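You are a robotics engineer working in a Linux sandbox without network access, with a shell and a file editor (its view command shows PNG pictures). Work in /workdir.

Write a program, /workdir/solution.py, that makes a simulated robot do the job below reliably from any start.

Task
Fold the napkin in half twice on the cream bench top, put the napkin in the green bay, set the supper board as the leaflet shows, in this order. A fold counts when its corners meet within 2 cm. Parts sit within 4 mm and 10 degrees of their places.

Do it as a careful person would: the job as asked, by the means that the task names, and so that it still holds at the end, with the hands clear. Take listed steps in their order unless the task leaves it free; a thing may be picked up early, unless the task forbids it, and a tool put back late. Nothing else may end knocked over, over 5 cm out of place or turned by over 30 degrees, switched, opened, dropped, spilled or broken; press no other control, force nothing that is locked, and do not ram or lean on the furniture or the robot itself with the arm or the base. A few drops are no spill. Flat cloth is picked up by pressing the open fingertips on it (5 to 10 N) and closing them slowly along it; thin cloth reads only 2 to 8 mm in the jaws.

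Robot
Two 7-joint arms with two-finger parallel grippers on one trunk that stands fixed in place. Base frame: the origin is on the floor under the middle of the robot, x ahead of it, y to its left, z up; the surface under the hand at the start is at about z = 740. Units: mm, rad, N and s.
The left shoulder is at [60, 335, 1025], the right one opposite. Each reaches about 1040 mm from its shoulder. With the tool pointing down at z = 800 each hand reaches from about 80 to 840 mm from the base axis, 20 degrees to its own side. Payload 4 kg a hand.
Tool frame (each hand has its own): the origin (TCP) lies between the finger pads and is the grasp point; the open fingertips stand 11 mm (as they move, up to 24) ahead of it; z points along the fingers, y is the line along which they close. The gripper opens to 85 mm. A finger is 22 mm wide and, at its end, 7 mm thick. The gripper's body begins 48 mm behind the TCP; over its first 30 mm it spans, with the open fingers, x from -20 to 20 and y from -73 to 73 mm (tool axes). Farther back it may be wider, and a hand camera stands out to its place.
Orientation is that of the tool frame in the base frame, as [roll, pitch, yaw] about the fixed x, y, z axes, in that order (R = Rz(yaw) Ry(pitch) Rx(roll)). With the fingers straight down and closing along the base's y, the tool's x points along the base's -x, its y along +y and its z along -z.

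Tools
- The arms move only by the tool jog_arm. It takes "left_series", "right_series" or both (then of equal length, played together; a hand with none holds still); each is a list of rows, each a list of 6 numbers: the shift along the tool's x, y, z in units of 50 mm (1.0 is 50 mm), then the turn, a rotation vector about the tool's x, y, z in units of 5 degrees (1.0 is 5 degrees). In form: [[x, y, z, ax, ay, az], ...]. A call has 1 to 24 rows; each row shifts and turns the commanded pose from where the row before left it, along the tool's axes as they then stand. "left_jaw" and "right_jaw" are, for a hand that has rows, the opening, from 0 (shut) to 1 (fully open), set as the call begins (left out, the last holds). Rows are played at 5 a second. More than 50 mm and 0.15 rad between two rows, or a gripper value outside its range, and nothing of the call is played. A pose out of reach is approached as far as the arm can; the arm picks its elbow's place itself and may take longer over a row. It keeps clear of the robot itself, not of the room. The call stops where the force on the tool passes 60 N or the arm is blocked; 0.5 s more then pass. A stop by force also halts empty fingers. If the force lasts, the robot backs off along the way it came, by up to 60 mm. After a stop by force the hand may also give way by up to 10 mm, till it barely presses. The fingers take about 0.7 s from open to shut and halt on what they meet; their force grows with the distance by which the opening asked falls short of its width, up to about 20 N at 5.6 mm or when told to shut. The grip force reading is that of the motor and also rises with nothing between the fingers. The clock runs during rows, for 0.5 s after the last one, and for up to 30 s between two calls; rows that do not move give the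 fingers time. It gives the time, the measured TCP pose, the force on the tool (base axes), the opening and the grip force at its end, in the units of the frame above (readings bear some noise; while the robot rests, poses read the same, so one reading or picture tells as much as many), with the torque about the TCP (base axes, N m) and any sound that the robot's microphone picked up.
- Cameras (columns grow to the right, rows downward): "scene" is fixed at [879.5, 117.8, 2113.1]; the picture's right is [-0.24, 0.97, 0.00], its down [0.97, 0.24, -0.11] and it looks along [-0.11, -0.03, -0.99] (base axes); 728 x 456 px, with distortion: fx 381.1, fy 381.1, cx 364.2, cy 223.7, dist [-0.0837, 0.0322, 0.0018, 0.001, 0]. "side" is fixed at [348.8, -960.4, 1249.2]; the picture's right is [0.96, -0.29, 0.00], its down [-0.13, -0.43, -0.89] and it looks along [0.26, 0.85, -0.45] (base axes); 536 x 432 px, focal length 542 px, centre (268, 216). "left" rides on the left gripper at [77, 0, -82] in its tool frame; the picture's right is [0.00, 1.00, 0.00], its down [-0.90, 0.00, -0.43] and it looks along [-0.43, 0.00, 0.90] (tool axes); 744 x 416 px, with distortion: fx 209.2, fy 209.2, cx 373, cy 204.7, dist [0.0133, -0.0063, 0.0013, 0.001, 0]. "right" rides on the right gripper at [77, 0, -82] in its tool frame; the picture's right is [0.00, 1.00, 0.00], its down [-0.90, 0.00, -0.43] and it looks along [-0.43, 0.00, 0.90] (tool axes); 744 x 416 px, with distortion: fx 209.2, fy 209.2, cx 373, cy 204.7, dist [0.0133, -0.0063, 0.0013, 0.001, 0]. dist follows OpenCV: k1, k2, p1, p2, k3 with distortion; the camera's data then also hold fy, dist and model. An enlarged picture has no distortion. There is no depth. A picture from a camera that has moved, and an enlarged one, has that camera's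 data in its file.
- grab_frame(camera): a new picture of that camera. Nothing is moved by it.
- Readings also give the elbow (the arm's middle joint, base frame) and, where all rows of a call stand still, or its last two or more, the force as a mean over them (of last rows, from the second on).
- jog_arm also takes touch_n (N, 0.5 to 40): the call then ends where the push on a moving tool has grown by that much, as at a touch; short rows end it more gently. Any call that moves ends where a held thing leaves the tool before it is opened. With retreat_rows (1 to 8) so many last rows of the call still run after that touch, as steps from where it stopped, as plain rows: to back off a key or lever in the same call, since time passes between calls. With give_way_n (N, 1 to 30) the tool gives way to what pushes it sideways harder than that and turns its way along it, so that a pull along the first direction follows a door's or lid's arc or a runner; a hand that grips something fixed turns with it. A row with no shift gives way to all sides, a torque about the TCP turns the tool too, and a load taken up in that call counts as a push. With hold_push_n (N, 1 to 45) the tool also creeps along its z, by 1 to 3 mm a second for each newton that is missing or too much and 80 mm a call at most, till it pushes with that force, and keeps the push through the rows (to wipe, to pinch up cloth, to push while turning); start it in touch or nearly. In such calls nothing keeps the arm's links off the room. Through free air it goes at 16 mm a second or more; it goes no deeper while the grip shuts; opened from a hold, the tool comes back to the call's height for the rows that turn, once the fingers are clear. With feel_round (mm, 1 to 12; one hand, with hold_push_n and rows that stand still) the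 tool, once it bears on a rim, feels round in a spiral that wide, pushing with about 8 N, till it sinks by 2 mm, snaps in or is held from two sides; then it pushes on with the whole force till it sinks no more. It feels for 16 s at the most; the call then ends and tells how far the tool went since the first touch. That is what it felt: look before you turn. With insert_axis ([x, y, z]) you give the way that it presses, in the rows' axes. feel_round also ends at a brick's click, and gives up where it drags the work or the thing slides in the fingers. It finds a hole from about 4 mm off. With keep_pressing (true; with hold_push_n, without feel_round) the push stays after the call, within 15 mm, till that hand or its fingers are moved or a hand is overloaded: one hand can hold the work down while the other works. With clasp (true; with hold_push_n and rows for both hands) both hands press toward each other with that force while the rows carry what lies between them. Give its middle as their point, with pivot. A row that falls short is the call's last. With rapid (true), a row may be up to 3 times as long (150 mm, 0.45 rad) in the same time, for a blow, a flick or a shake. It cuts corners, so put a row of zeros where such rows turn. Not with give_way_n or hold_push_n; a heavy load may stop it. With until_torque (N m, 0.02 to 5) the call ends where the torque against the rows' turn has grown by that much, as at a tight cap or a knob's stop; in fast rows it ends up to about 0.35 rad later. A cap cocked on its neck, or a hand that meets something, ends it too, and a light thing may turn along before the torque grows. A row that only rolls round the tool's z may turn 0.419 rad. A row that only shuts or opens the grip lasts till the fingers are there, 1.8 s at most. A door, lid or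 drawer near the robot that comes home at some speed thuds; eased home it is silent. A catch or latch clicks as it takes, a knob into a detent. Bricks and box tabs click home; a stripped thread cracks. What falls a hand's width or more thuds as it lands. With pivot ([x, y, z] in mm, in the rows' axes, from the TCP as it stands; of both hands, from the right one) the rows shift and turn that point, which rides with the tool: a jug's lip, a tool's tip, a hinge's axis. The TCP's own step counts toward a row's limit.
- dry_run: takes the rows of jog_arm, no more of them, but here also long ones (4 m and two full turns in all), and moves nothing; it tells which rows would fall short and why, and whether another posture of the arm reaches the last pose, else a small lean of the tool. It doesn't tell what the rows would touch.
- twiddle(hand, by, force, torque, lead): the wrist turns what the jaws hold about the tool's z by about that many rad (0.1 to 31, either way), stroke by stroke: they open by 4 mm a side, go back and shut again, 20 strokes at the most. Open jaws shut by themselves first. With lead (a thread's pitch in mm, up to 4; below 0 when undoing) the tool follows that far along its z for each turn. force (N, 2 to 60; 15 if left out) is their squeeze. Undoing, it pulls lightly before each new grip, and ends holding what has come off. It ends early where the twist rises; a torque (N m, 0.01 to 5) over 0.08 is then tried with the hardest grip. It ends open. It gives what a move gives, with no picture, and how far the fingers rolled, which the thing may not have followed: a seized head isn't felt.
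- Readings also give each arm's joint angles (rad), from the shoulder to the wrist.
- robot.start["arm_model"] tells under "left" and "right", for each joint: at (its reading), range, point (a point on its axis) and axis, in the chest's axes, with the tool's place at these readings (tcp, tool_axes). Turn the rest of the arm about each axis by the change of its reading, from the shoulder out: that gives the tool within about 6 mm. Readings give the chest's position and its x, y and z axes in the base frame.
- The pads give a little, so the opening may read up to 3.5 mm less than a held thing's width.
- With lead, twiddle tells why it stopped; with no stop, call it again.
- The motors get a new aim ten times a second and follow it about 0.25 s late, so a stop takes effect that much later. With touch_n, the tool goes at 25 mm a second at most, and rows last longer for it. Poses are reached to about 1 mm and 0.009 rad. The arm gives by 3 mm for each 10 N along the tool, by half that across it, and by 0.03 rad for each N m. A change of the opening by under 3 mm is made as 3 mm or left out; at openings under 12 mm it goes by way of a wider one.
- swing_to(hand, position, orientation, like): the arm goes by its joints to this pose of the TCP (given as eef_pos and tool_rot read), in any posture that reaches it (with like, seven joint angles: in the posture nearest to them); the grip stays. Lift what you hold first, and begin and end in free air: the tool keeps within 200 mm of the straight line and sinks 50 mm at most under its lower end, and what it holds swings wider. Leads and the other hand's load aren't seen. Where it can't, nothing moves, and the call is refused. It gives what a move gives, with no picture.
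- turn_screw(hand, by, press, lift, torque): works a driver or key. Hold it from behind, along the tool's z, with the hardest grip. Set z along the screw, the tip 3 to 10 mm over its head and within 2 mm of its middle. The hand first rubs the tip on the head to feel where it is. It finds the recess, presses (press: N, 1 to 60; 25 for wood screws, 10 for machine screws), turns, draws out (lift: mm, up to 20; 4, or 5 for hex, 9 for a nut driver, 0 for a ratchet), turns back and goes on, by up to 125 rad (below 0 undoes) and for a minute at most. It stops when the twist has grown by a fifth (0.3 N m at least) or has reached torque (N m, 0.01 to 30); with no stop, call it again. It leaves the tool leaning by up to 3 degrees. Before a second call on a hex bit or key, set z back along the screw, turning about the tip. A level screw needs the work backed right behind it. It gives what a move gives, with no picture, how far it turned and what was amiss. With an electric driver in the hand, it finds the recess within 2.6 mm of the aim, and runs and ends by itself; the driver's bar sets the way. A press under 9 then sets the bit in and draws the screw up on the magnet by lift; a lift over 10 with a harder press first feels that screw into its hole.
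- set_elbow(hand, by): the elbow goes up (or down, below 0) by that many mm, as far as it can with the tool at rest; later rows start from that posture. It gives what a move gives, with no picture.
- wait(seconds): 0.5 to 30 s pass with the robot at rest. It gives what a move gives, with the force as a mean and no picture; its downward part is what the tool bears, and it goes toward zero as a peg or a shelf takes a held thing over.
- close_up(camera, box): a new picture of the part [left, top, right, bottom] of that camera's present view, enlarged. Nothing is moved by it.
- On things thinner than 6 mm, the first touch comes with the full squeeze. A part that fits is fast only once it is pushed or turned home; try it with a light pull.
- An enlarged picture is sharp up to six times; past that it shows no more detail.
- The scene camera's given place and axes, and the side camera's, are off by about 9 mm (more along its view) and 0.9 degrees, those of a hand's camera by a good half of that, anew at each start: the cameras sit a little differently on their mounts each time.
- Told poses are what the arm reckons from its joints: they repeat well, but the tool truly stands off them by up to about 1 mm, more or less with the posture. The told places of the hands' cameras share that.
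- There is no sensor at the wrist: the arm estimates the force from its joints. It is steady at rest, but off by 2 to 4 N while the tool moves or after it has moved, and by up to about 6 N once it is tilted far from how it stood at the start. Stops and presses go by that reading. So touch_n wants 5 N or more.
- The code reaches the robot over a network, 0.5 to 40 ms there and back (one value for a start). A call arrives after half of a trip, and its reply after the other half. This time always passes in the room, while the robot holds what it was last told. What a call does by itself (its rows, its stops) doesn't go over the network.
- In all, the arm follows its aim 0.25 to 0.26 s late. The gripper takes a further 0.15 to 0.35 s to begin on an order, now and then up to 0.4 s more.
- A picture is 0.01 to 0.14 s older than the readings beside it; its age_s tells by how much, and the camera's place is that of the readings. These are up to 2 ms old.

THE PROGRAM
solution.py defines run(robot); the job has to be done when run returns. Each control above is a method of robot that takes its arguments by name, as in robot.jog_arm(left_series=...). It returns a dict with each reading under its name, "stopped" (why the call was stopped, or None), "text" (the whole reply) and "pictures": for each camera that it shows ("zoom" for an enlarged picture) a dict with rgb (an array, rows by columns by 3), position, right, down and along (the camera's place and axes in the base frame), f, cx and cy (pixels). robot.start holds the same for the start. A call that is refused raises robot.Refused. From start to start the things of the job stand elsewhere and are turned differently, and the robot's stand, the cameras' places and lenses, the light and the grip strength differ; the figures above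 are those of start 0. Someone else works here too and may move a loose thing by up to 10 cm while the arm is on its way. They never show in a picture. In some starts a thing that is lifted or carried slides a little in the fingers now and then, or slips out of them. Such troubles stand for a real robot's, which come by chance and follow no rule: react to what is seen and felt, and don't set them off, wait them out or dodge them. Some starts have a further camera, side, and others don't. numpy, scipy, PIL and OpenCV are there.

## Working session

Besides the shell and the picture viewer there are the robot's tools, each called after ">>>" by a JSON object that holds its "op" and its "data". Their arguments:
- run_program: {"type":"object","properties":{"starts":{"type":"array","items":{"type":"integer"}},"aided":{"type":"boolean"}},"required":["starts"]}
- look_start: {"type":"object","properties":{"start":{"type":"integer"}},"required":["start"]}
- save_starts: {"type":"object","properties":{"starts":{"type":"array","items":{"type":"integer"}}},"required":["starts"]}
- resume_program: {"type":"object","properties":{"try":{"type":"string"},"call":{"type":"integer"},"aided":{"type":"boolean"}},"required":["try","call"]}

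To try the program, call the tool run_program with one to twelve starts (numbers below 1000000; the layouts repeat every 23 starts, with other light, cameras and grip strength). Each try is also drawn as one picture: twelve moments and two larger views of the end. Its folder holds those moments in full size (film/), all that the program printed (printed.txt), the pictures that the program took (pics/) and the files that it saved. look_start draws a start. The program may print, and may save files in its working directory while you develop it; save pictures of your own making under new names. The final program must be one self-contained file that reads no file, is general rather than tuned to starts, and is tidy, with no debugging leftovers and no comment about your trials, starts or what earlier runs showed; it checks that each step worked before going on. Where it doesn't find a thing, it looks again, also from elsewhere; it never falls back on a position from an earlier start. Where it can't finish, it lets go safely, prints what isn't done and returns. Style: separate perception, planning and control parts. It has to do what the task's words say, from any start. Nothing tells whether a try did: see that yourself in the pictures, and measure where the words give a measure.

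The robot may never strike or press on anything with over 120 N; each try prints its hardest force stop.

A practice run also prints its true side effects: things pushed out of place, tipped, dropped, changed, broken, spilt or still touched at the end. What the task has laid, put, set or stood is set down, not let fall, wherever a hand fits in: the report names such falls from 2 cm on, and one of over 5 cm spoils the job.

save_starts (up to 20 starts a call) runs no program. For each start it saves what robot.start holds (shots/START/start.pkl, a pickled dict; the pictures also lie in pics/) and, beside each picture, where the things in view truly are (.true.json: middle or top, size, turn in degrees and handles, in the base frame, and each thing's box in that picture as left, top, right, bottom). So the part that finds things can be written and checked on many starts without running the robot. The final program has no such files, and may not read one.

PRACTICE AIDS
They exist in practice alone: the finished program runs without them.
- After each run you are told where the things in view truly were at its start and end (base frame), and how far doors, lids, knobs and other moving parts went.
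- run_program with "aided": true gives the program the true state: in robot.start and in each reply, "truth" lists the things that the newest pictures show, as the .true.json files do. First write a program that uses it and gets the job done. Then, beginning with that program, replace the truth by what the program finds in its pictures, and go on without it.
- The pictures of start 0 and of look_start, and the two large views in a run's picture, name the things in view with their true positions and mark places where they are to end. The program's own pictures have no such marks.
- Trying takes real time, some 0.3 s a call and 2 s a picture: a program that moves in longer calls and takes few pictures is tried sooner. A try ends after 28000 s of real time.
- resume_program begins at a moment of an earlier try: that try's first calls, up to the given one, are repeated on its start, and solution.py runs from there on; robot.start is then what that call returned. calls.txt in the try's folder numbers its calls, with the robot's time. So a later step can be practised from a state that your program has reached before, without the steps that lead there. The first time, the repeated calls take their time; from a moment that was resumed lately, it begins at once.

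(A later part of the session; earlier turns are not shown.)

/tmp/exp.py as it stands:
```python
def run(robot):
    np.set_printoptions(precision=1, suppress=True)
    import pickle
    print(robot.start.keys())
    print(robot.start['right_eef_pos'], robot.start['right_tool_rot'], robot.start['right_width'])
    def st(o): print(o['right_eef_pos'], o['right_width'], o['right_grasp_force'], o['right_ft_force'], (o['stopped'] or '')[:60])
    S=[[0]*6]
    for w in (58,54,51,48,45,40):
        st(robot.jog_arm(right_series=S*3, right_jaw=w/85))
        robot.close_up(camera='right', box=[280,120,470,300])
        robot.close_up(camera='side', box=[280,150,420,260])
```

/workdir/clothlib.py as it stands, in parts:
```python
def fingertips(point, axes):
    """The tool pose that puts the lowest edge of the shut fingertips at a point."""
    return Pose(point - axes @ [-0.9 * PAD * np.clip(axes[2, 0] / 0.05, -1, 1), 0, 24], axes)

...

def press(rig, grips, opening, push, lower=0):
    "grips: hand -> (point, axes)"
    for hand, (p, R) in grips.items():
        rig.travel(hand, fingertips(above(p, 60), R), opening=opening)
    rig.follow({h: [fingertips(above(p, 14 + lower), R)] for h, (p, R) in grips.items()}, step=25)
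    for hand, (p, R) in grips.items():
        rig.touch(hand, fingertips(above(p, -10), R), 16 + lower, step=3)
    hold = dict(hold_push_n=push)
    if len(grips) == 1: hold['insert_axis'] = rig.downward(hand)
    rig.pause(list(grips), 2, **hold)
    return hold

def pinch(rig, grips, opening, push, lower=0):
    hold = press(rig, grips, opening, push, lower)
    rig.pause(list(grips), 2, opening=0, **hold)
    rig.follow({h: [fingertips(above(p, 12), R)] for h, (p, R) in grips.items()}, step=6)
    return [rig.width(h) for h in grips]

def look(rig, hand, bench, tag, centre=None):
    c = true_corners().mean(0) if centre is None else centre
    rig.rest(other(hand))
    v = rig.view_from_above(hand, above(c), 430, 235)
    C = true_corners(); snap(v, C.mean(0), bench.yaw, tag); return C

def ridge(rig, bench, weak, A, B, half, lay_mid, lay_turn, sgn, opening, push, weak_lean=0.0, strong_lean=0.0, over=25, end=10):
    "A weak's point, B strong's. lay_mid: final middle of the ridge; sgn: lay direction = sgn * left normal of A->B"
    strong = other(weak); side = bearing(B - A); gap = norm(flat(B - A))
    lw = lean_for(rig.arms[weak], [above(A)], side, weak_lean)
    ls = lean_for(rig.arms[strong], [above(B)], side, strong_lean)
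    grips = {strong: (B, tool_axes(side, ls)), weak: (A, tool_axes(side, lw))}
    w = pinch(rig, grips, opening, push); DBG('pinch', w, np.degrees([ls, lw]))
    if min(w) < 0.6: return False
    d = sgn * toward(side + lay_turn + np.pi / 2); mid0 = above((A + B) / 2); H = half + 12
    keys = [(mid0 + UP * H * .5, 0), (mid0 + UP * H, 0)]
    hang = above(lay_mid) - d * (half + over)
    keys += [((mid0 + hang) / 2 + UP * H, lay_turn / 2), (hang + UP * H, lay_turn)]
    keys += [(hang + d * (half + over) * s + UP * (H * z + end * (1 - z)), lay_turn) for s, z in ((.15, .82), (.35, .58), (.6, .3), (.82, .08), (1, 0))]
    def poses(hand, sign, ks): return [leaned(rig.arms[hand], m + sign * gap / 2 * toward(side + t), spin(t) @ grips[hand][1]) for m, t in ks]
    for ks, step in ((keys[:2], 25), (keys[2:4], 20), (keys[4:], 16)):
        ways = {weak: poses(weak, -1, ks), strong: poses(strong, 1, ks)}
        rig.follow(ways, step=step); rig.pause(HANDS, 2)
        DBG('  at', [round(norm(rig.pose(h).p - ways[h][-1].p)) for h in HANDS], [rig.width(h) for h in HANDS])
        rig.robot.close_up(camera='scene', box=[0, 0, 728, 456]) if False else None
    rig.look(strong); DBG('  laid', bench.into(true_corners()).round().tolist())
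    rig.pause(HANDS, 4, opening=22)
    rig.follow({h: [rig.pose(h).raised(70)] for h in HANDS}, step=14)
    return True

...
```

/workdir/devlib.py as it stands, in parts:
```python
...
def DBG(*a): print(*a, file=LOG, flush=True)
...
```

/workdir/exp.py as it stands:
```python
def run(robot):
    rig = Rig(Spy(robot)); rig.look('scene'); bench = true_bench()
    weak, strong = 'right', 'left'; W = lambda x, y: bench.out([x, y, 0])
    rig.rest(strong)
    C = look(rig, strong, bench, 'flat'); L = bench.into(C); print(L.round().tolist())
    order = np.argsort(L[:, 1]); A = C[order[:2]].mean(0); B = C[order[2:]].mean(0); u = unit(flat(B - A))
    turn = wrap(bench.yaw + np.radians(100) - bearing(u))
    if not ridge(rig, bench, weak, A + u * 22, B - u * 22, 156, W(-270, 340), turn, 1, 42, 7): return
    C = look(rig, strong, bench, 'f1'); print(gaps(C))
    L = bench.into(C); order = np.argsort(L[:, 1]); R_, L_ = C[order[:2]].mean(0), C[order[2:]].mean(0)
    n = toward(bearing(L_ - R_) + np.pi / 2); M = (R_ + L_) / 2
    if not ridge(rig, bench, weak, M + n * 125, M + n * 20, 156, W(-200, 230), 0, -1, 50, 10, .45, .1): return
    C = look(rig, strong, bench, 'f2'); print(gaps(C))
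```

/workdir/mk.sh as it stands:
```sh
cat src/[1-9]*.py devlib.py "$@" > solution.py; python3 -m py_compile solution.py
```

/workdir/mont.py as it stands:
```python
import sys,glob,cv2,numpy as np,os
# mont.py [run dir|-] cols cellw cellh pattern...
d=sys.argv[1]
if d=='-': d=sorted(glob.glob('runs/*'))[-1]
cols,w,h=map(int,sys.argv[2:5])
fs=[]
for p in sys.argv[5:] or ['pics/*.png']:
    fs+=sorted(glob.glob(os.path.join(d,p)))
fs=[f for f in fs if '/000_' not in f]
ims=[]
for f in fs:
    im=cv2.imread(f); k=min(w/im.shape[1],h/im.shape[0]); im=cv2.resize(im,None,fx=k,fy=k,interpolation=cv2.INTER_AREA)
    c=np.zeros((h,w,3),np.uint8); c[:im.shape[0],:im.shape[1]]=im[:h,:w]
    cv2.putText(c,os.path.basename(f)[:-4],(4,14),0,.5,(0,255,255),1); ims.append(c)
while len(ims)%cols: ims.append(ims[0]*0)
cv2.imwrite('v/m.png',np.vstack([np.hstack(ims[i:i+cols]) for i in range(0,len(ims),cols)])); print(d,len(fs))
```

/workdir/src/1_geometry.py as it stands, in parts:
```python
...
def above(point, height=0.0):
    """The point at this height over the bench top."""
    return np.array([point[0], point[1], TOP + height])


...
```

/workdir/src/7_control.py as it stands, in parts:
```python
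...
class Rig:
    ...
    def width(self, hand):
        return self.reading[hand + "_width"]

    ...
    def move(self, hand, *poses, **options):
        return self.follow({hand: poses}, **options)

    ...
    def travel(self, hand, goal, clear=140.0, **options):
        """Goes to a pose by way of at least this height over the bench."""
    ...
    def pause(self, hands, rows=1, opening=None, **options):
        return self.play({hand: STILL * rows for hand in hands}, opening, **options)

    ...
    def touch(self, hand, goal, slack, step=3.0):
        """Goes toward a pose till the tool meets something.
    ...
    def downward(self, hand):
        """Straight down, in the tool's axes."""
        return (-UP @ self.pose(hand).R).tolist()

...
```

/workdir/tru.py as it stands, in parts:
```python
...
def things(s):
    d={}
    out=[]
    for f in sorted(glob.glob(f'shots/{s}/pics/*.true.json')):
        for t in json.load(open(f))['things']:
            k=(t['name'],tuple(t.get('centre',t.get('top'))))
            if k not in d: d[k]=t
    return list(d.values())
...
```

View /workdir/runs/039_start0/film.png

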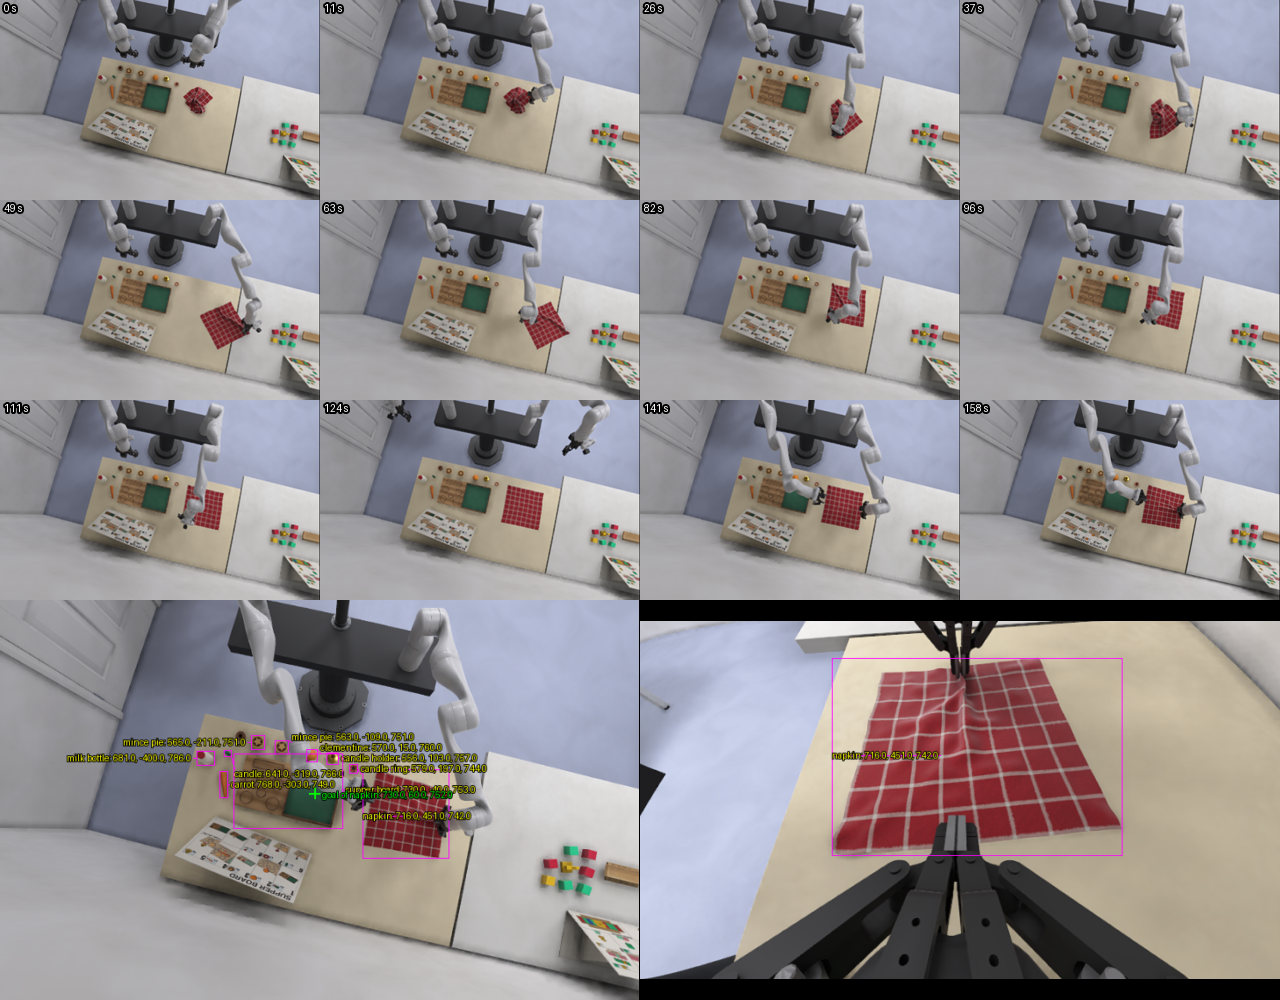

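```bash
cd /workdir && cat lib0.py | head -220
```

```text
import numpy as np, time, cv2, json
from scipy.spatial.transform import Rotation as Rot
np.set_printoptions(precision=1,suppress=True,linewidth=200)
DOWN=np.diag([-1.,1,-1])
def rot(v): return Rot.from_rotvec(v).as_matrix()
def tool(yaw=0,tilt=0):
    "yaw: heading of the camera's view; tilt>0: fingers lean toward the heading"
    return rot([0,0,yaw])@rot([0,-tilt,0])@DOWN
def project(pic,P):
    d=np.asarray(P,float)-pic['position']
    z=d@pic['along']; x=d@pic['right']/z; y=d@pic['down']/z
    if 'dist' in pic:
        k1,k2,p1,p2,k3=pic['dist']; r=x*x+y*y; g=1+r*(k1+r*(k2+r*k3))
        x,y=x*g+2*p1*x*y+p2*(r+2*x*x), y*g+p1*(r+2*y*y)+2*p2*x*y
    return np.stack([pic['cx']+pic['f']*x, pic['cy']+pic.get('fy',pic['f'])*y],-1)
class Kin:
    def __init__(s,m,chest):
        s.at=np.array(m['at']); s.lim=np.array(m['range']); s.pt=np.array(m['point'])+chest; s.ax=np.array(m['axis']); s.ax/=np.linalg.norm(s.ax,axis=1)[:,None]
        s.tcp=np.array(m['tcp'])+chest; s.R0=Rot.from_matrix(np.array(m['tool_axes']).T).as_matrix(); s.sh=s.pt[1]
    def fk(s,q):
        Rs=Rot.from_rotvec(s.ax*(q-s.at)[:,None]).as_matrix()
        R=np.eye(3); t=np.zeros(3); P=[];A=[]
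        for i in range(7):
            P.append(R@s.pt[i]+t); A.append(R@s.ax[i])
            t=t+R@(s.pt[i]-Rs[i]@s.pt[i]); R=R@Rs[i]
        return R@s.tcp+t,R@s.R0,np.array(P),np.array(A)
    def ik(s,q,p,R,n=4):
        for _ in range(n):
            p0,R0,P,A=s.fk(q)
            e=np.r_[(p-p0)/300,Rot.from_matrix(R@R0.T).as_rotvec()]
            J=np.vstack([np.cross(A,p0-P).T/300,A.T])
            q=q+J.T@np.linalg.solve(J@J.T+1e-3*np.eye(6),e)
        return q,np.linalg.norm(e)
class Rig:
    def __init__(s,robot):
        s.robot=robot; s.r=robot.start; s.cams=dict(robot.start['pictures']); s.truth={}; s.note(robot.start); s.kin={h:Kin(robot.start['arm_model'][h],np.array(robot.start['chest position'])) for h in('left','right')}
    def note(s,r):
        if 'left_eef_pos' in r: s.r=r
        for t in r.get('truth') or []: s.truth[t['name']]=t
        return r
    def pose(s,h): return np.array(s.r[h+'_eef_pos']),Rot.from_euler('xyz',s.r[h+'_tool_rot']).as_matrix()
    def rows(s,h,way,step=40,turn=0.12):
        p,R=s.pose(h); rows=[]
        for q,Q in way:
            q=p if q is None else np.array(q,float); Q=R if Q is None else Q
            w=Rot.from_matrix(R.T@Q).as_rotvec()
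            n=int(max(1,np.ceil(np.linalg.norm(q-p)/step),np.ceil(np.linalg.norm(w)/turn)))
            d=(q-p)/n
            for i in range(n):
                rows.append(list(R.T@d/50)+list(w/n/np.radians(5))); R=R@rot(w/n)
            p=q
        return [[float(x) for x in r] for r in rows]
    def jog(s,h,rows,jaw=None,**kw):
        for i in range(0,len(rows),24):
            a={h+'_series':rows[i:i+24]}
            if jaw is not None: a[h+'_jaw']=float(jaw)
            r=s.note(s.robot.jog_arm(**a,**kw))
            if r['stopped']: break
        return r
    def move(s,h,way,step=40,turn=.12,jaw=None,**kw): return s.jog(h,s.rows(h,way,step,turn),jaw,**kw)
    def go(s,h,p,R,step=45,turn=.14,**kw):
        p0,R0=s.pose(h); p=np.array(p,float); best=None
        w=Rot.from_matrix(R0.T@R); qt=w.as_quat(); tw=2*np.arctan2(qt[2],qt[3]); tw=(tw+np.pi)%(2*np.pi)-np.pi
        sw=Rot.from_matrix(R0.T@R@rot([0,0,-tw])).as_rotvec()
        for t in (tw,tw-np.sign(tw)*2*np.pi):
            n=int(max(1,np.ceil(np.linalg.norm(p-p0)/step),np.ceil(np.hypot(t,np.linalg.norm(sw))/turn)))
            way=[(p0+(p-p0)*k/n,R0@rot(sw*k/n)@rot([0,0,t*k/n])) for k in range(1,n+1)]
            q=np.array(s.r[h+'_joint angles'])
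            for a,b in way: q,e=s.kin[h].ik(q,a,b,2)
            c=max(abs(q[6])-2.8,0)*100+abs(t)
            if best is None or c<best[0]: best=(c,way,q)
        r=s.move(h,best[1],step=49,turn=.149,**kw)
        e=np.linalg.norm(s.pose(h)[0]-p)
        if e>4: print('  GO short',e,best[2].round(2).tolist(),s.r[h+'_joint angles'],r['stopped'])
        return r
    def say(s,h,tag=''):
        r=s.r; print(tag,'t',r['time'],np.array(r[h+'_eef_pos']),'F',np.array(r[h+'_ft_force']),'w',r[h+'_width'],'g',r[h+'_grasp_force'],(r['stopped'] or '')[:60])
    def zoom(s,cam,P,size):
        pic=s.cams[cam]; q=project(pic,P); k=pic['f']*size/2/((np.array(P)-pic['position'])@pic['along'])
        H,W=pic['rgb'].shape[:2]
        r=s.note(s.robot.close_up(camera=cam,box=[int(max(0,q[0]-k)),int(max(0,q[1]-k)),int(min(W,q[0]+k)),int(min(H,q[1]+k))])); return r['pictures']['zoom']
    def grab(s,cam):
        r=s.note(s.robot.grab_frame(camera=cam)); s.cams[cam]=r['pictures'][cam]; return s.cams[cam]
    def nap(s):
        n=s.truth['napkin']; print('   nap',[[int(x) for x in c] for c in n['own_corners']],{k:v for k,v in n.items() if k not in('own_corners','corners','name')}); return np.array(n['own_corners'])
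STILL=[[0.]*6]
def unit(v): v=np.array(v,float); return v/np.linalg.norm(v)
def ang(v): return np.arctan2(v[1],v[0])
def dirv(a): return np.array([np.cos(a),np.sin(a),0.])
class Bench:
    def __init__(s,t): s.c=np.array(t['top']); s.yaw=np.radians(t['yaw']+90); s.R=rot([0,0,s.yaw])
    def W(s,x,y,z=0): return s.c+s.R@np.array([x,y,z],float)
    def L(s,P): return (np.array(P)-s.c)@s.R
def reach(g,h,P,R): return np.linalg.norm(np.array(P)-R[:,2]*310-g.kin[h].sh)
def lean(g,h,pts,yaw):
    "heading (camera away from shoulder) and least tilt that reaches all pts"
    out=pts[0]-g.kin[h].sh; out[2]=0
    far=max(pts,key=lambda p:np.linalg.norm(p-g.kin[h].sh))-g.kin[h].sh
    if dirv(yaw)@far>0: yaw+=np.pi
    for t in np.radians(np.arange(0,46,2.5)):
        if all(reach(g,h,p+[0,0,24],tool(yaw,-t))<715 for p in pts): break
    return yaw,-t
def tip(P,R,lift=0):
    "TCP that puts the closed fingertips' lowest edge at P"
    low=R[:,0]*(-11*np.sign(R[2,0]))*min(1,abs(R[2,0])/.05)
    return np.array(P)+[0,0,lift]-R[:,2]*24-low*.9
def pinch(g,h,P,R,jaw=.5,push=7,over=70,tries=3,nudge=None):
    P=np.array([P[0],P[1],740.]); ax=[float(x) for x in R.T@[0,0,-1]]
    g.go(h,tip(P,R,over),R,jaw=jaw)
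    for k in range(tries):
        g.move(h,[(tip(P,R,12),R)],step=25,jaw=jaw)
        g.move(h,[(tip(P,R,-12),R)],step=3,touch_n=5)
        g.jog(h,STILL*2,hold_push_n=push,insert_axis=ax); t=g.r['time']
        g.jog(h,STILL*2,jaw=0,hold_push_n=push,insert_axis=ax); t=g.r['time']-t
        g.move(h,[(tip(P,R,12),R)],step=6)
        if g.r[h+'_width']>.6: return True
        print('   miss',round(t,1),'tilt',round(np.degrees(np.arccos(min(1,-R[2,2])))))
        if nudge is not None: P=P+nudge
        g.jog(h,STILL,jaw=jaw)
    return False
def ortho(pic,c,yaw,w,h,res,z):
    u=np.array([np.cos(yaw),np.sin(yaw)]); v=np.array([-np.sin(yaw),np.cos(yaw)])
    a=(np.arange(int(h/res))-h/res/2+.5)*-res; b=(np.arange(int(w/res))-w/res/2+.5)*-res
    P=np.array(c[:2])+a[:,None,None]*u+b[None,:,None]*v
    P=np.dstack([P,np.full(P.shape[:2],z)])
    q=project(pic,P).astype(np.float32)
    im=cv2.remap(np.ascontiguousarray(pic['rgb']),q[...,0],q[...,1],cv2.INTER_CUBIC)
    f=lambda p:(int(round(w/res/2-.5-(np.array(p[:2])-c[:2])@v/res)),int(round(h/res/2-.5-(np.array(p[:2])-c[:2])@u/res)))
    return im,f
NLOOK=[0]
def look(g,h,B,c,H=460,tag=''):
    out=c-g.kin[h].sh; out[2]=0; u=unit(out)
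    cam=np.array([c[0],c[1],740+H])-u*110
    R=tool(ang(u)+np.pi,-.44)
    p=cam-R@[77,0,-82]
    while reach(g,h,p,R)>715: p-=u*10
    g.go(h,p,R,jaw=1); g.jog(h,STILL*1)
    g.grab(h) if h not in g.cams else None; pic=g.note(g.robot.close_up(camera=h,box=[130,0,614,270]))['pictures']['zoom']; g.pic=pic; n=g.truth['napkin']
    print(NLOOK[0],tag,*['%d,%d,%d'%tuple(B.L(c)) for c in n['own_corners']],*[v for k,v in n.items() if k not in('own_corners','corners','name','centre')])
    im,f=ortho(pic,B.W(-90,350),B.yaw,640,640,1.6,742); im=im[:,:,::-1].copy()
    for i,c in enumerate(n['own_corners']): cv2.circle(im,f(c),2,(255,0,0),-1); cv2.putText(im,str(i),f(c),0,.5,(255,255,0),1)
    cv2.imwrite(f'o{NLOOK[0]:02d}.png',im); json.dump(n,open(f'o{NLOOK[0]:02d}.json','w')); NLOOK[0]+=1
    return np.array(n['own_corners'])
def release(g,h,jaw=.4):
    g.jog(h,STILL*3,jaw=jaw); p,R=g.pose(h); g.move(h,[(p+[0,0,70],R)],step=25)
def carry(g,h,R,pts,step=25):
    r=g.move(h,[(tip([p[0],p[1],740],R,p[2]),R) for p in pts],step=step)
    if r['stopped']: print('   STOP',r['stopped'][:90],g.r[h+'_width'])
def at(P,z): return np.array([P[0],P[1],z])
LAY={(689,391):0,(280,704):1,(653,288):2,(642,238):3,(659,286):4,(753,-354):5,(654,384):6,(649,192):7,(660,403):8,(692,393):9,(674,239):10,(694,276):11,(661,313):12,(662,179):13,(694,251):14,(678,380):15,(653,305):16,(644,260):17,(682,228):18,(673,-253):19,(271,755):20,(695,137):21,(679,279):22}
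def layout(g):
    c=g.robot.start['truth']; c=[t for t in c if t['name']=='napkin'][0]['centre']; return LAY.get((int(c[0]),int(c[1])))

def redmask(im):
    im=im.astype(np.float32); m=((im[...,0]-im[...,1])/(im[...,0]+im[...,1]+10)>.25)&(im[...,1]<im[...,2]*1.25)
    return cv2.morphologyEx(m.astype(np.uint8),cv2.MORPH_CLOSE,np.ones((9,9),np.uint8))
def inward(g,c,r=45):
    im,_=ortho(g.pic,np.array(c),0,2*r,2*r,1,742); m=redmask(im); y,x=np.mgrid[:2*r,:2*r]-r+.5; k=(x*x+y*y<r*r)
    m=(m>0)&k
    if not m.any(): return np.array([1.,0,0]),0
    return unit([-y[m].mean(),-x[m].mean(),0]),m.sum()/k.sum()
def grip_corner(g,h,c,pts,inset=33):
    d,fr=inward(g,c); P=at(c+d*inset,740); best=None
    for da in (0,.4,-.4,.78,-.78):
        yaw,t=lean(g,h,[P]+[at(p,740+p[2]) for p in pts],ang(d)+da); cost=-t+abs(da)*.4
        if best is None or cost<best[0]: best=(cost,tool(yaw,t))
    R=best[1]
    return (P,R,d) if pinch(g,h,P,R,nudge=d*5) else (None,None,None)
def square(C,L=312):
    c=C[:,:2].mean(0); z=(C[:,0]-c[0])+1j*(C[:,1]-c[1]); k=np.exp(-1j*np.pi/2*np.arange(4)); a=np.angle((z/k).sum())
    q=L/2**.5*np.exp(1j*a)*k
    return c,np.stack([q.real,q.imag],1)

def wrap(a): return (a+np.pi)%(2*np.pi)-np.pi
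def orient(g,h,P,yaw):
    out=unit(at(P-g.kin[h].sh,0)); ax=np.cross(out,[0,0,1.])
    for t in np.radians(np.arange(0,46,2.5)):
        R=rot(ax*t)@tool(yaw)
        if reach(g,h,tip(at(P,740+P[2]),R),R)<715: break
    return R
def drag(g,h,c,pts,yaws,inset=33,step=22,d=None):
    "yaws: outward direction of the corner at each point"
    if d is None: d,fr=inward(g,c)
    P=at(c+d*inset,740); y0=ang(d); ys=[y0]
    for y in yaws: ys.append(ys[-1]+wrap(y+np.pi-ys[-1]))
    ys=np.array(ys); best=None
    for off in (0,np.pi):
        rel=np.array([y+off-ang(p-g.kin[h].sh) for y,p in zip(ys,[P]+pts)]); rel=np.unwrap(rel); rel-=np.floor(rel[0]/2/np.pi)*2*np.pi
        cost=np.abs(rel-np.pi).max()
        if best is None or cost<best[0]: best=(cost,off)
    ys=ys+best[1]; best=None
    for da in (0,.4,-.4,.78,-.78):
        for t in np.radians(np.arange(0,46,2.5)):
            if reach(g,h,P+[0,0,24],tool(ys[0]+da,-t))<715: break
        if best is None or t+abs(da)*.4<best[0]: best=(t+abs(da)*.4,da,t)
    R=tool(ys[0]+best[1],-best[2]); ys=ys+best[1]
    if not pinch(g,h,P,R,nudge=d*5): return False
    way=[]; prev=(at(P,15),ys[0])
    for p,y in zip(pts,ys[1:]):
        n=int(np.ceil(max(np.linalg.norm(p-prev[0])/step,abs(y-prev[1])/.12,1)))
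        for k in range(1,n+1):
            q=prev[0]+(p-prev[0])*k/n; R=orient(g,h,q,prev[1]+(y-prev[1])*k/n); way.append((tip(at(q,740),R,q[2]),R))
        prev=(p,y)
    r=g.move(h,way,step=49,turn=.149)
    if r['stopped']: print('   STOP',r['stopped'][:90],g.r[h+'_width'])
    e=np.linalg.norm(g.pose(h)[0]-way[-1][0])
    if e>5: print('   short',e,g.r[h+'_joint angles'])
    return True
def unpinch(g,h):
    p,R=g.pose(h)
    if abs(R[2,1])<.06:
        g.move(h,[(p-[0,0,20],R)],step=3,touch_n=5); g.jog(h,STILL*2,jaw=.45,hold_push_n=3,insert_axis=[float(x) for x in R.T@[0,0,-1]])
    release(g,h,.45)
def slide(g,h,P,pts,yaw,push=6,jaw=.15):
    R=tool(yaw); P=at(P,740); g.go(h,tip(P,R,70),R,jaw=jaw); g.move(h,[(tip(P,R,14),R)],step=25); g.move(h,[(tip(P,R,-12),R)],step=3,touch_n=5)
    g.jog(h,STILL*2,hold_push_n=push); z=g.pose(h)[0][2]
    g.move(h,[(at(q,z),R) for q in pts],step=12,hold_push_n=push)
    p,R=g.pose(h); g.move(h,[(p+[0,0,70],R)])

def level(g,h,pts,axis=None,spread=(0,)):
```

```bash
cd /workdir && cat tru.py && python3 - <<'E'
import numpy as np
from tru import things
for s in range(23):
    T=things(s); 
    if isinstance(T,dict): T=list(T.values())
    b=[t for t in T if t['name']=='cream bench top'][0]; yaw=np.radians(b['yaw']+90); c=np.array(b['top'][:2])
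    R=np.array([[np.cos(yaw),-np.sin(yaw)],[np.sin(yaw),np.cos(yaw)]]); L=lambda p:((np.array(p[:2])-c)@R).round().astype(int).tolist()
    n=[t for t in T if t['name']=='napkin'][0]
    parts=[L(t['centre']) for t in T if t['name'] in('mince pie','clementine','candle','candle ring','candle holder','milk bottle','carrot','candle rest')]
    bd=[t for t in T if t['name']=='supper board'][0]
    print(s,'Ls',L([60,335]),'Rs',L([60,-335]),'nap',L(n['centre']),[L(q) for q in n['own_corners']],'maxpart',max(parts,key=lambda p:p[1]),'board',L(bd['centre']))
E
pip list 2>/dev/null | head -40; which gcc g++ cc clang
```

```text
import json,glob,pickle,sys
def things(s):
    d={}
    out=[]
    for f in sorted(glob.glob(f'shots/{s}/pics/*.true.json')):
        for t in json.load(open(f))['things']:
            k=(t['name'],tuple(t.get('centre',t.get('top'))))
            if k not in d: d[k]=t
    return list(d.values())
if __name__=='__main__':
  for s in range(30):
    st=pickle.load(open(f'shots/{s}/start.pkl','rb'))
    T=things(s)
    print(s,list(st['pictures']),st['left_eef_pos'],st['right_eef_pos'],st['chest position'],[round(x) for x in st['pictures']['scene']['position']])
    print('   ','; '.join(f"{t['name']} {[int(x) for x in t.get('centre',t.get('top'))]}"+(f" y{int(t['yaw'])}" if t['name'] in('supper board','carrot','cream bench top') else '')+(f" open{t['lies_open']}" if t['name']=='napkin' else '')  for t in sorted(T,key=lambda t:t['name'])))
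0 Ls [-780, 205] Rs [-780, -465] nap [-151, 261] [[-121, 287], [-73, 222], [-173, 140], [-220, 386]] maxpart [-261, 67] board [-110, -170]
1 Ls [-561, 165] Rs [-1034, -309] nap [-144, 270] [[-104, 306], [-64, 227], [-129, 138], [-244, 364]] maxpart [-308, -4] board [-110, -170]
2 Ls [-780, 305] Rs [-780, -365] nap [-187, 258] [[-164, 285], [-103, 231], [-168, 157], [-300, 335]] maxpart [-152, 82] board [-110, -170]
3 Ls [-780, 355] Rs [-780, -315] nap [-198, 258] [[-178, 296], [-111, 255], [-176, 171], [-327, 322]] maxpart [-275, 102] board [-110, -170]
4 Ls [-780, 355] Rs [-780, -315] nap [-181, 306] [[-157, 313], [-99, 250], [-219, 155], [-269, 425]] maxpart [-164, 92] board [-110, -170]Traceback (most recent call last):
  File "<stdin>", line 10, in <module>
IndexError: list index out of range
which: no gcc in (/usr/local/sbin:/usr/local/bin:/usr/sbin:/usr/bin:/sbin:/bin)
which: no g++ in (/usr/local/sbin:/usr/local/bin:/usr/sbin:/usr/bin:/sbin:/bin)
which: no cc in (/usr/local/sbin:/usr/local/bin:/usr/sbin:/usr/bin:/sbin:/bin)
which: no clang in (/usr/local/sbin:/usr/local/bin:/usr/sbin:/usr/bin:/sbin:/bin)
```

```bash
cd /workdir && python3 - <<'E'
import numpy as np
from tru import things
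for s in range(5,23):
    T=things(s); 
    b=[t for t in T if t['name']=='cream bench top'][0]; yaw=np.radians(b['yaw']+90); c=np.array(b['top'][:2])
    R=np.array([[np.cos(yaw),-np.sin(yaw)],[np.sin(yaw),np.cos(yaw)]]); L=lambda p:((np.array(p[:2])-c)@R).round().astype(int).tolist()
    n=[t for t in T if t['name']=='napkin'][0]
    parts=[L(t['centre']) for t in T if t['name'] in('mince pie','clementine','candle','candle ring','candle holder','milk bottle','carrot','candle rest')]
    print(s,'Rs',L([60,-335]),[L(q) for q in n['own_corners']],'part',max(parts,key=lambda p:p[1]))
print({k:v for k,v in n.items()})
E
```

```text
5 Rs [-611, -225] [[-72, 288], [-31, 214], [-88, 139], [-218, 341]] part [-286, 50]
6 Rs [-780, -465] [[-174, 293], [-104, 270], [-120, 147], [-307, 305]] part [-265, 91]
7 Rs [-780, -265] [[-181, 307], [-105, 272], [-119, 145], [-329, 298]] part [-270, 35]
8 Rs [-780, -465] [[-151, 313], [-95, 247], [-171, 178], [-297, 350]] part [-283, 32]
9 Rs [-780, -465] [[-122, 304], [-64, 242], [-128, 196], [-262, 344]] part [-235, 85]
10 Rs [-780, -365] [[-129, 244], [-83, 178], [-157, 109], [-276, 289]] part [-306, 36]
11 Rs [-780, -365] [[-116, 285], [-61, 225], [-122, 122], [-241, 334]] part [-280, -8]
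12 Rs [-780, -365] [[-141, 303], [-119, 229], [-179, 171], [-262, 385]] part [-303, 19]
13 Rs [-780, -315] [[-152, 231], [-96, 204], [-154, 91], [-285, 290]] part [-324, 51]
14 Rs [-780, -365] [[-120, 256], [-66, 193], [-124, 111], [-249, 306]] part [-321, 65]
15 Rs [-780, -465] [[-151, 296], [-74, 260], [-101, 135], [-290, 307]] part [-278, 102]
16 Rs [-780, -365] [[-154, 310], [-115, 230], [-179, 172], [-296, 369]] part [-263, 53]
17 Rs [-780, -315] [[-170, 308], [-115, 248], [-176, 171], [-293, 379]] part [-268, 59]
18 Rs [-780, -265] [[-126, 346], [-86, 261], [-147, 224], [-254, 406]] part [-295, 110]
19 Rs [-561, -224] [[-145, 284], [-128, 209], [-198, 153], [-260, 387]] part [-238, 102]
20 Rs [-1034, -359] [[-94, 288], [-39, 237], [-78, 185], [-240, 332]] part [-266, -62]
21 Rs [-780, -265] [[-118, 236], [-65, 181], [-129, 106], [-234, 303]] part [-294, -6]
22 Rs [-780, -365] [[-147, 286], [-81, 234], [-111, 153], [-277, 319]] part [-263, 88]
{'name': 'napkin', 'centre': [679.0, 279.0, 755.0], 'corners': [[563.0, 349.0, 741.0], [580.0, 199.0, 746.0], [729.0, 183.0, 741.0], [729.0, 365.0, 759.0]], 'top_z': 788.0, 'own_corners': [[693.0, 316.0, 741.0], [759.0, 264.0, 741.0], [729.0, 183.0, 741.0], [563.0, 349.0, 741.0]], 'lies_open': 0.32, 'box': [402, 205, 491, 282]}
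```

```bash
cd /workdir && python3 - <<'E'
s=open('clothlib.py').read()
a=s.index('def press('); b=s.index('def look(')
s=s[:a]+'''def pinch(rig, hand, p, R, opening, push, lower=0, tries=3):
    rig.travel(hand, fingertips(above(p, 60), R), opening=opening)
    for k in range(tries):
        rig.move(hand, fingertips(above(p, 14 + lower), R), step=25, opening=opening)
        rig.touch(hand, fingertips(above(p, -10), R), 16 + lower, step=3)
        hold = dict(hold_push_n=push, insert_axis=rig.downward(hand))
        rig.pause([hand], 2, **hold)
        rig.pause([hand], 2, opening=0, **hold)
        rig.move(hand, fingertips(above(p, 6), R), step=6)
        DBG('  pinch', hand, rig.width(hand), 'lean', round(np.degrees(np.arccos(-R[2, 2]))))
        if rig.width(hand) > 0.6: return True
        rig.pause([hand], 2, opening=opening)
    return False

NS = [0]
def shot(rig, hand, tag=''):
    v = rig.look(hand); cv2.imwrite('s%02d%s.png' % (NS[0], tag), v.rgb[..., ::-1].astype(np.uint8)); NS[0] += 1

'''+s[b:]
s=s.replace('''    w = pinch(rig, grips, opening, push); DBG('pinch', w, np.degrees([ls, lw]))
    if min(w) < 0.6: return False
''','''    for hand, (p, R) in grips.items():
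        if not pinch(rig, hand, p, R, opening, push): return False
    shot(rig, weak, 'pinched')
''')
s=s.replace("        rig.robot.close_up(camera='scene', box=[0, 0, 728, 456]) if False else None\n","        shot(rig, weak)\n")
s=s.replace("    rig.look(strong); DBG('  laid'","    DBG('  laid'")
open('clothlib.py','w').write(s)
E
grep -n "class View" -A75 src/3_perception.py; sh mk.sh clothlib.py exp.py
```

```text
8:class View:
9-    """An undistorted picture, with its camera's place corrected and its colour cast removed."""
10-
11-    def __init__(self, picture, mount, tint):
12-        axes = np.array([picture[key] for key in ("right", "down", "along")]).T
13-        self.told = Pose(np.array(picture["position"], float), rot(rotvec(axes)))
14-        self.f = picture["f"]
15-        self.centre = np.array([picture["cx"], picture["cy"]])
16-        self.rgb = np.asarray(picture["rgb"], np.float32)
17-        soft = cv2.GaussianBlur(self.rgb + 6, (0, 0), 1.0)
18-        self.red = np.log(soft[..., 0] / soft[..., 1]) - np.float32(tint[0])
19-        self.yellow = np.log(soft[..., 1] / soft[..., 2]) - np.float32(tint[1])
20-        self.light = np.log(soft.mean(2))
21-        self.remount(mount)
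22-
23-    def remount(self, mount):
24-        self.eye = self.told @ Pose(mount[:3], rot(mount[3:6] / LEVER))
25-
26-    def project(self, points):
27-        local = self.eye.into(points)
28-        return self.centre + self.f * local[..., :2] / np.maximum(local[..., 2:], 1.0)
29-
30-    def rays(self, pixels):
31-        pixels = np.asarray(pixels, float)
32-        ones = np.ones(pixels.shape[:-1] + (1,))
33-        return np.concatenate([(pixels - self.centre) / self.f, ones], -1) @ self.eye.R.T
34-
35-    def ground(self, pixels, z):
36-        """Where the rays of these pixels pass the height z."""
37-        rays = self.rays(pixels)
38-        reach = (z - self.eye.p[2]) / np.minimum(rays[..., 2], -0.05)
39-        return self.eye.p + rays * reach[..., None]
40-
41-    def pixel_size(self, point):
42-        return self.eye.into(point)[2] / self.f
43-
44-    def sample(self, image, points):
45-        """The image at a two-dimensional array of points; nan outside the picture."""
46-        pixels = np.clip(self.project(points), -9, 9999).astype(np.float32)
47-        return cv2.remap(np.asarray(image, np.float32), pixels[..., 0], pixels[..., 1],
48-                         cv2.INTER_LINEAR, borderValue=np.nan)
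49-
50-    def mask(self, colour):
51-        red, yellow = self.red, self.yellow
52-        if colour == "orange":
53-            mask = (red > 0.36) & (yellow > 0.4) & (yellow < 2.3 * red) & (red + yellow > 0.9)
54-        elif colour == "gold":
55-            mask = (yellow > 0.45) & (yellow > 2.4 * red) & (red > 0)
56-        elif colour == "green":
57-            mask = red < -0.15
58-        elif colour == "red":
59-            mask = (red > 0.55) & (yellow < 0.25) | (red > 0.33) & (yellow < 0.02)
60-        elif colour == "filling":
61-            size = int(17 * self.f / (self.eye.p[2] - TOP - 20)) | 1
62-            crust, shine = (cv2.morphologyEx(image, cv2.MORPH_CLOSE, np.ones((size, size), np.uint8),
63-                                             borderType=cv2.BORDER_CONSTANT, borderValue=0)
64-                            for image in (yellow, self.light))
65-            darker = shine - self.light
66-            mask = (crust > 0.33) & (red > -0.07) & (darker > np.where(yellow < 0.6 * crust, 0.2, 0.55))
67-        else:
68-            mask = (red > 0.2) & (red < 0.55) & (yellow < 0.95 * red) & (yellow > -0.12)
69-        return mask.astype(np.uint8)
70-
71-
72-def grid(frame, half_x, half_y, step):
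73-    """Points on a frame's xy plane; the first index runs along x, the second along y."""
74-    xs, ys = (np.arange(-half + step / 2, half, step) for half in (half_x, half_y))
75-    x, y = np.meshgrid(xs, ys, indexing="ij")
76-    return frame.out(np.dstack([x, y, np.zeros_like(x)]))
77-
78-
79-def disc(diameter):
80-    size = 2 * int(diameter / 2) + 1
81-    return cv2.getStructuringElement(cv2.MORPH_ELLIPSE, (size, size))
82-
83-
```

>>> {"op": "resume_program", "data": {"try": "013_start18", "call": 81, "aided": true}}

```text
start 18: the program ran to its end; ended at 252 s after 71 calls; force stops 0; side effects: none; picture: runs/040_start18/film.png
truly, at the start (base frame, mm): napkin middle [682.0, 228.0, 756.0], its own corners [[714.0, 276.0, 741.0], [754.0, 191.0, 743.0], [693.0, 154.0, 741.0], [586.0, 336.0, 741.0]], 33% lying open; cream bench top top [840.0, -70.0, 740.0], turned -90.0 degrees; green bay top [730.0, -140.0, 752.0], turned -90.0 degrees; milk bottle middle [878.0, -549.0, 786.0], turned 5.0 degrees; candle holder middle [545.0, -153.0, 757.0], turned 11.0 degrees; clementine middle [553.0, -233.0, 760.0], turned -90.0 degrees; mince pie middle [537.0, -352.0, 751.0], turned -63.0 degrees; mince pie middle [782.0, -513.0, 751.0], turned 120.0 degrees; candle middle [610.0, -549.0, 766.0], turned -123.0 degrees; candle ring middle [545.0, 40.0, 744.0], turned 165.0 degrees; carrot middle [656.0, -494.0, 749.0], turned 1.0 degrees; candle rest middle [555.0, -490.0, 748.0], turned -90.0 degrees; supper board middle [730.0, -240.0, 753.0], turned -90.0 degrees
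truly, at the end (base frame, mm): napkin middle [635.0, 213.0, 745.0], its own corners [[680.0, 292.0, 749.0], [682.0, 308.0, 750.0], [707.0, 302.0, 741.0], [699.0, 288.0, 746.0]], 26% lying open; cream bench top top [840.0, -70.0, 740.0], turned -90.0 degrees; green bay top [730.0, -140.0, 752.0], turned -90.0 degrees; milk bottle middle [878.0, -549.0, 786.0], turned 5.0 degrees; candle holder middle [545.0, -153.0, 757.0], turned 11.0 degrees; clementine middle [553.0, -233.0, 760.0], turned -90.0 degrees; mince pie middle [537.0, -352.0, 751.0], turned -63.0 degrees; mince pie middle [782.0, -513.0, 751.0], turned 120.0 degrees; candle middle [610.0, -549.0, 766.0], turned -123.0 degrees; candle ring middle [545.0, 40.0, 744.0], turned 165.0 degrees; carrot middle [656.0, -494.0, 749.0], turned 1.0 degrees; candle rest middle [555.0, -490.0, 748.0], turned -90.0 degrees
[[-270.0, 140.0, 12.0], [-292.0, 448.0, 1.0], [22.0, 467.0, 1.0], [34.0, 157.0, 4.0]]
{'21': 7, '30': 8}
{'10': 16, '20': 30, '21': 27, '30': 20, '31': 27, '32': 17}
```

```bash
cd /workdir && cat runs/040_start18/log.txt; python3 mont.py runs/040_start18 4 380 250 's0*.png' 'o*.png'
```

```text
  pinch left 2.4 lean 0
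  pinch right 4.8 lean 36
  at [1, 8] [2.0, 2.0]
  at [0, 1] [2.0, 2.0]
  at [1, 1] [2.0, 2.0]
  laid [[-118.0, 199.0, 1.0], [-158.0, 509.0, 1.0], [-154.0, 515.0, 1.0], [-118.0, 202.0, 8.0]]
  pinch left 2.8 lean 6
  pinch right 6.8 lean 26
  at [1, 12] [2.8, 2.8]
  at [1, 1] [2.8, 2.8]
  at [1, 1] [2.8, 2.8]
  laid [[-159.0, 361.0, 8.0], [-158.0, 378.0, 9.0], [-131.0, 370.0, 1.0], [-141.0, 358.0, 6.0]]
runs/040_start18 11
```

View /workdir/v/m.png

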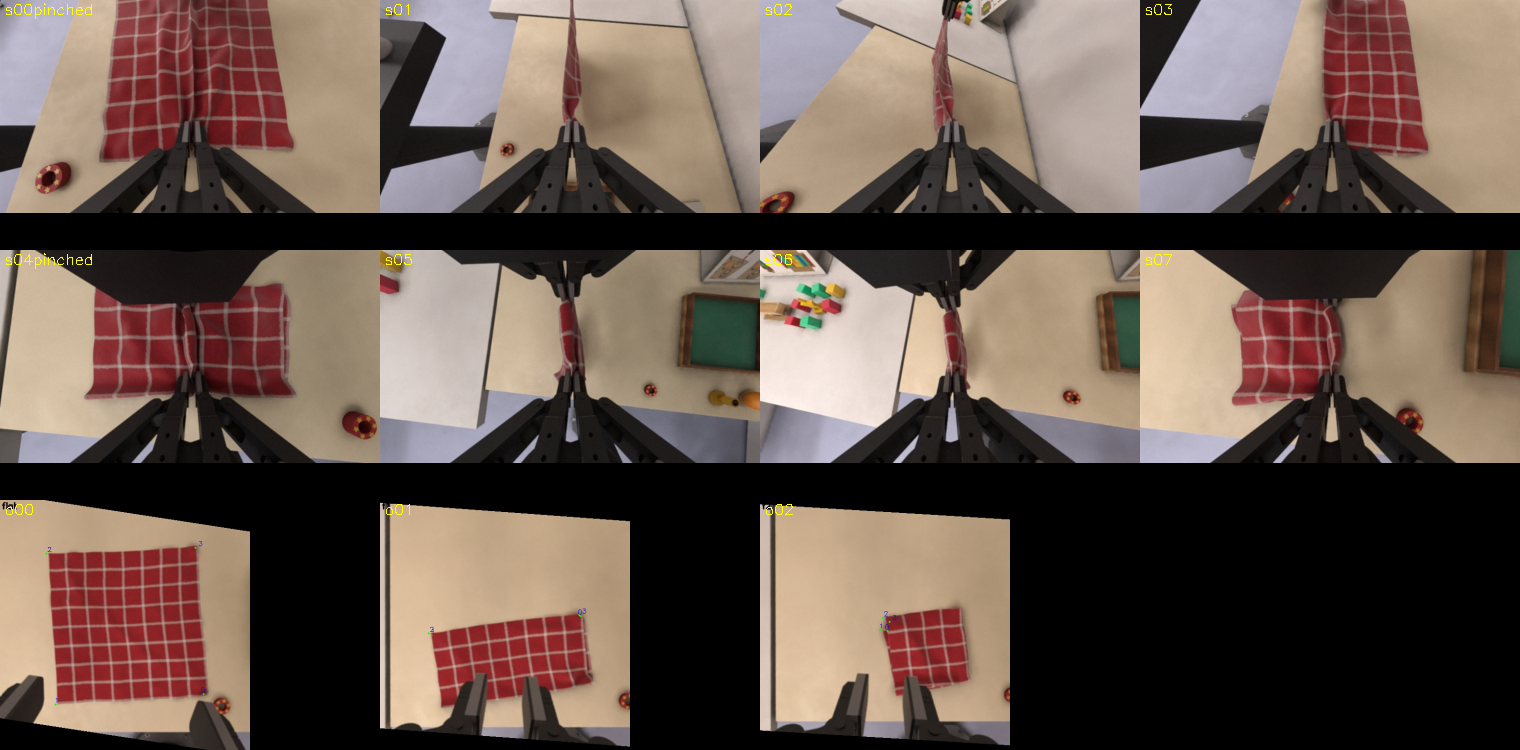

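```bash
cd /workdir && python3 - <<'E'
import cv2,numpy as np
d='runs/040_start18/'
a=cv2.imread(d+'s07.png')[40:380,100:520]; b=cv2.imread(d+'s04pinched.png')[40:380,150:600]; c=cv2.imread(d+'o02.png')[190:430,220:460]
c=cv2.resize(c,(340,340),interpolation=cv2.INTER_CUBIC)
cv2.imwrite('v/m.png',cv2.resize(np.hstack([b,a,c]),None,fx=1.25,fy=1.25,interpolation=cv2.INTER_CUBIC))
E
```

```text
(no output)
```

View /workdir/v/m.png

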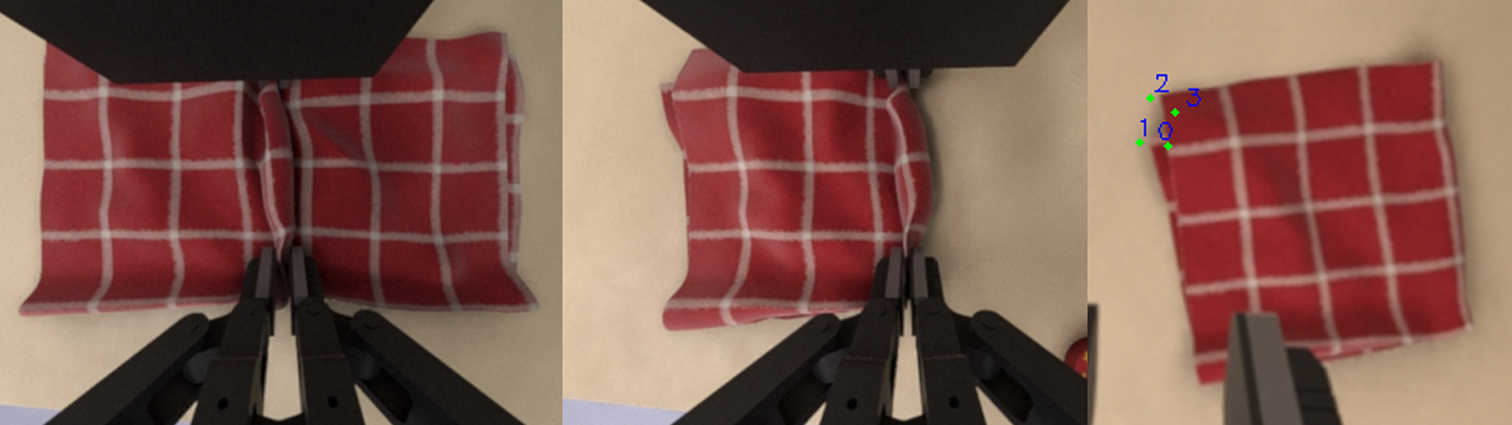

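```bash
cd /workdir
grep -n "" runs/040_start18/calls.txt | sed -n '105,152p' | awk '{printf "%s %s %s | ", $1,$2,$4}'
```

```text
105:105 178.4 jog_arm | 106:106 179.3 jog_arm | 107:107 179.4 close_up | 108:108 180.9 jog_arm | 109:109 181.9 jog_arm | 110:110 181.9 close_up | 111:111 186.1 jog_arm | 112:112 187.0 jog_arm | 113:113 187.1 close_up | 114:114 189.0 jog_arm | 115:115 190.6 jog_arm | 116:116 195.9 jog_arm | 117:117 199.6 jog_arm | 118:118 200.3 jog_arm | 119:119 200.3 close_up | 120:120 202.5 jog_arm | 121:121 203.5 jog_arm | 122:122 205.5 jog_arm | 123:123 206.5 jog_arm | 124:124 210.0 jog_arm | 125:125 210.7 jog_arm | 126:126 216.0 jog_arm | 127:127 217.0 jog_arm | 128:128 217.7 jog_arm | 129:129 218.4 jog_arm | 130:130 220.0 jog_arm | 131:131 222.2 jog_arm | 132:132 223.1 jog_arm | 133:133 226.1 jog_arm | 134:134 227.0 jog_arm | 135:135 227.0 close_up | 136:136 229.4 jog_arm | 137:137 230.3 jog_arm | 138:138 230.3 close_up | 139:139 232.5 jog_arm | 140:140 234.1 jog_arm | 141:141 234.2 close_up | 142:142 238.3 jog_arm | 143:143 239.3 jog_arm | 144:144 239.3 close_up | 145:145 241.1 jog_arm | 146:146 242.6 jog_arm | 147:147 243.6 jog_arm | 148:148 244.3 jog_arm | 149:149 249.6 jog_arm | 150:150 251.5 jog_arm | 151:151 252.2 jog_arm | 152:152 252.3 close_up | 
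```

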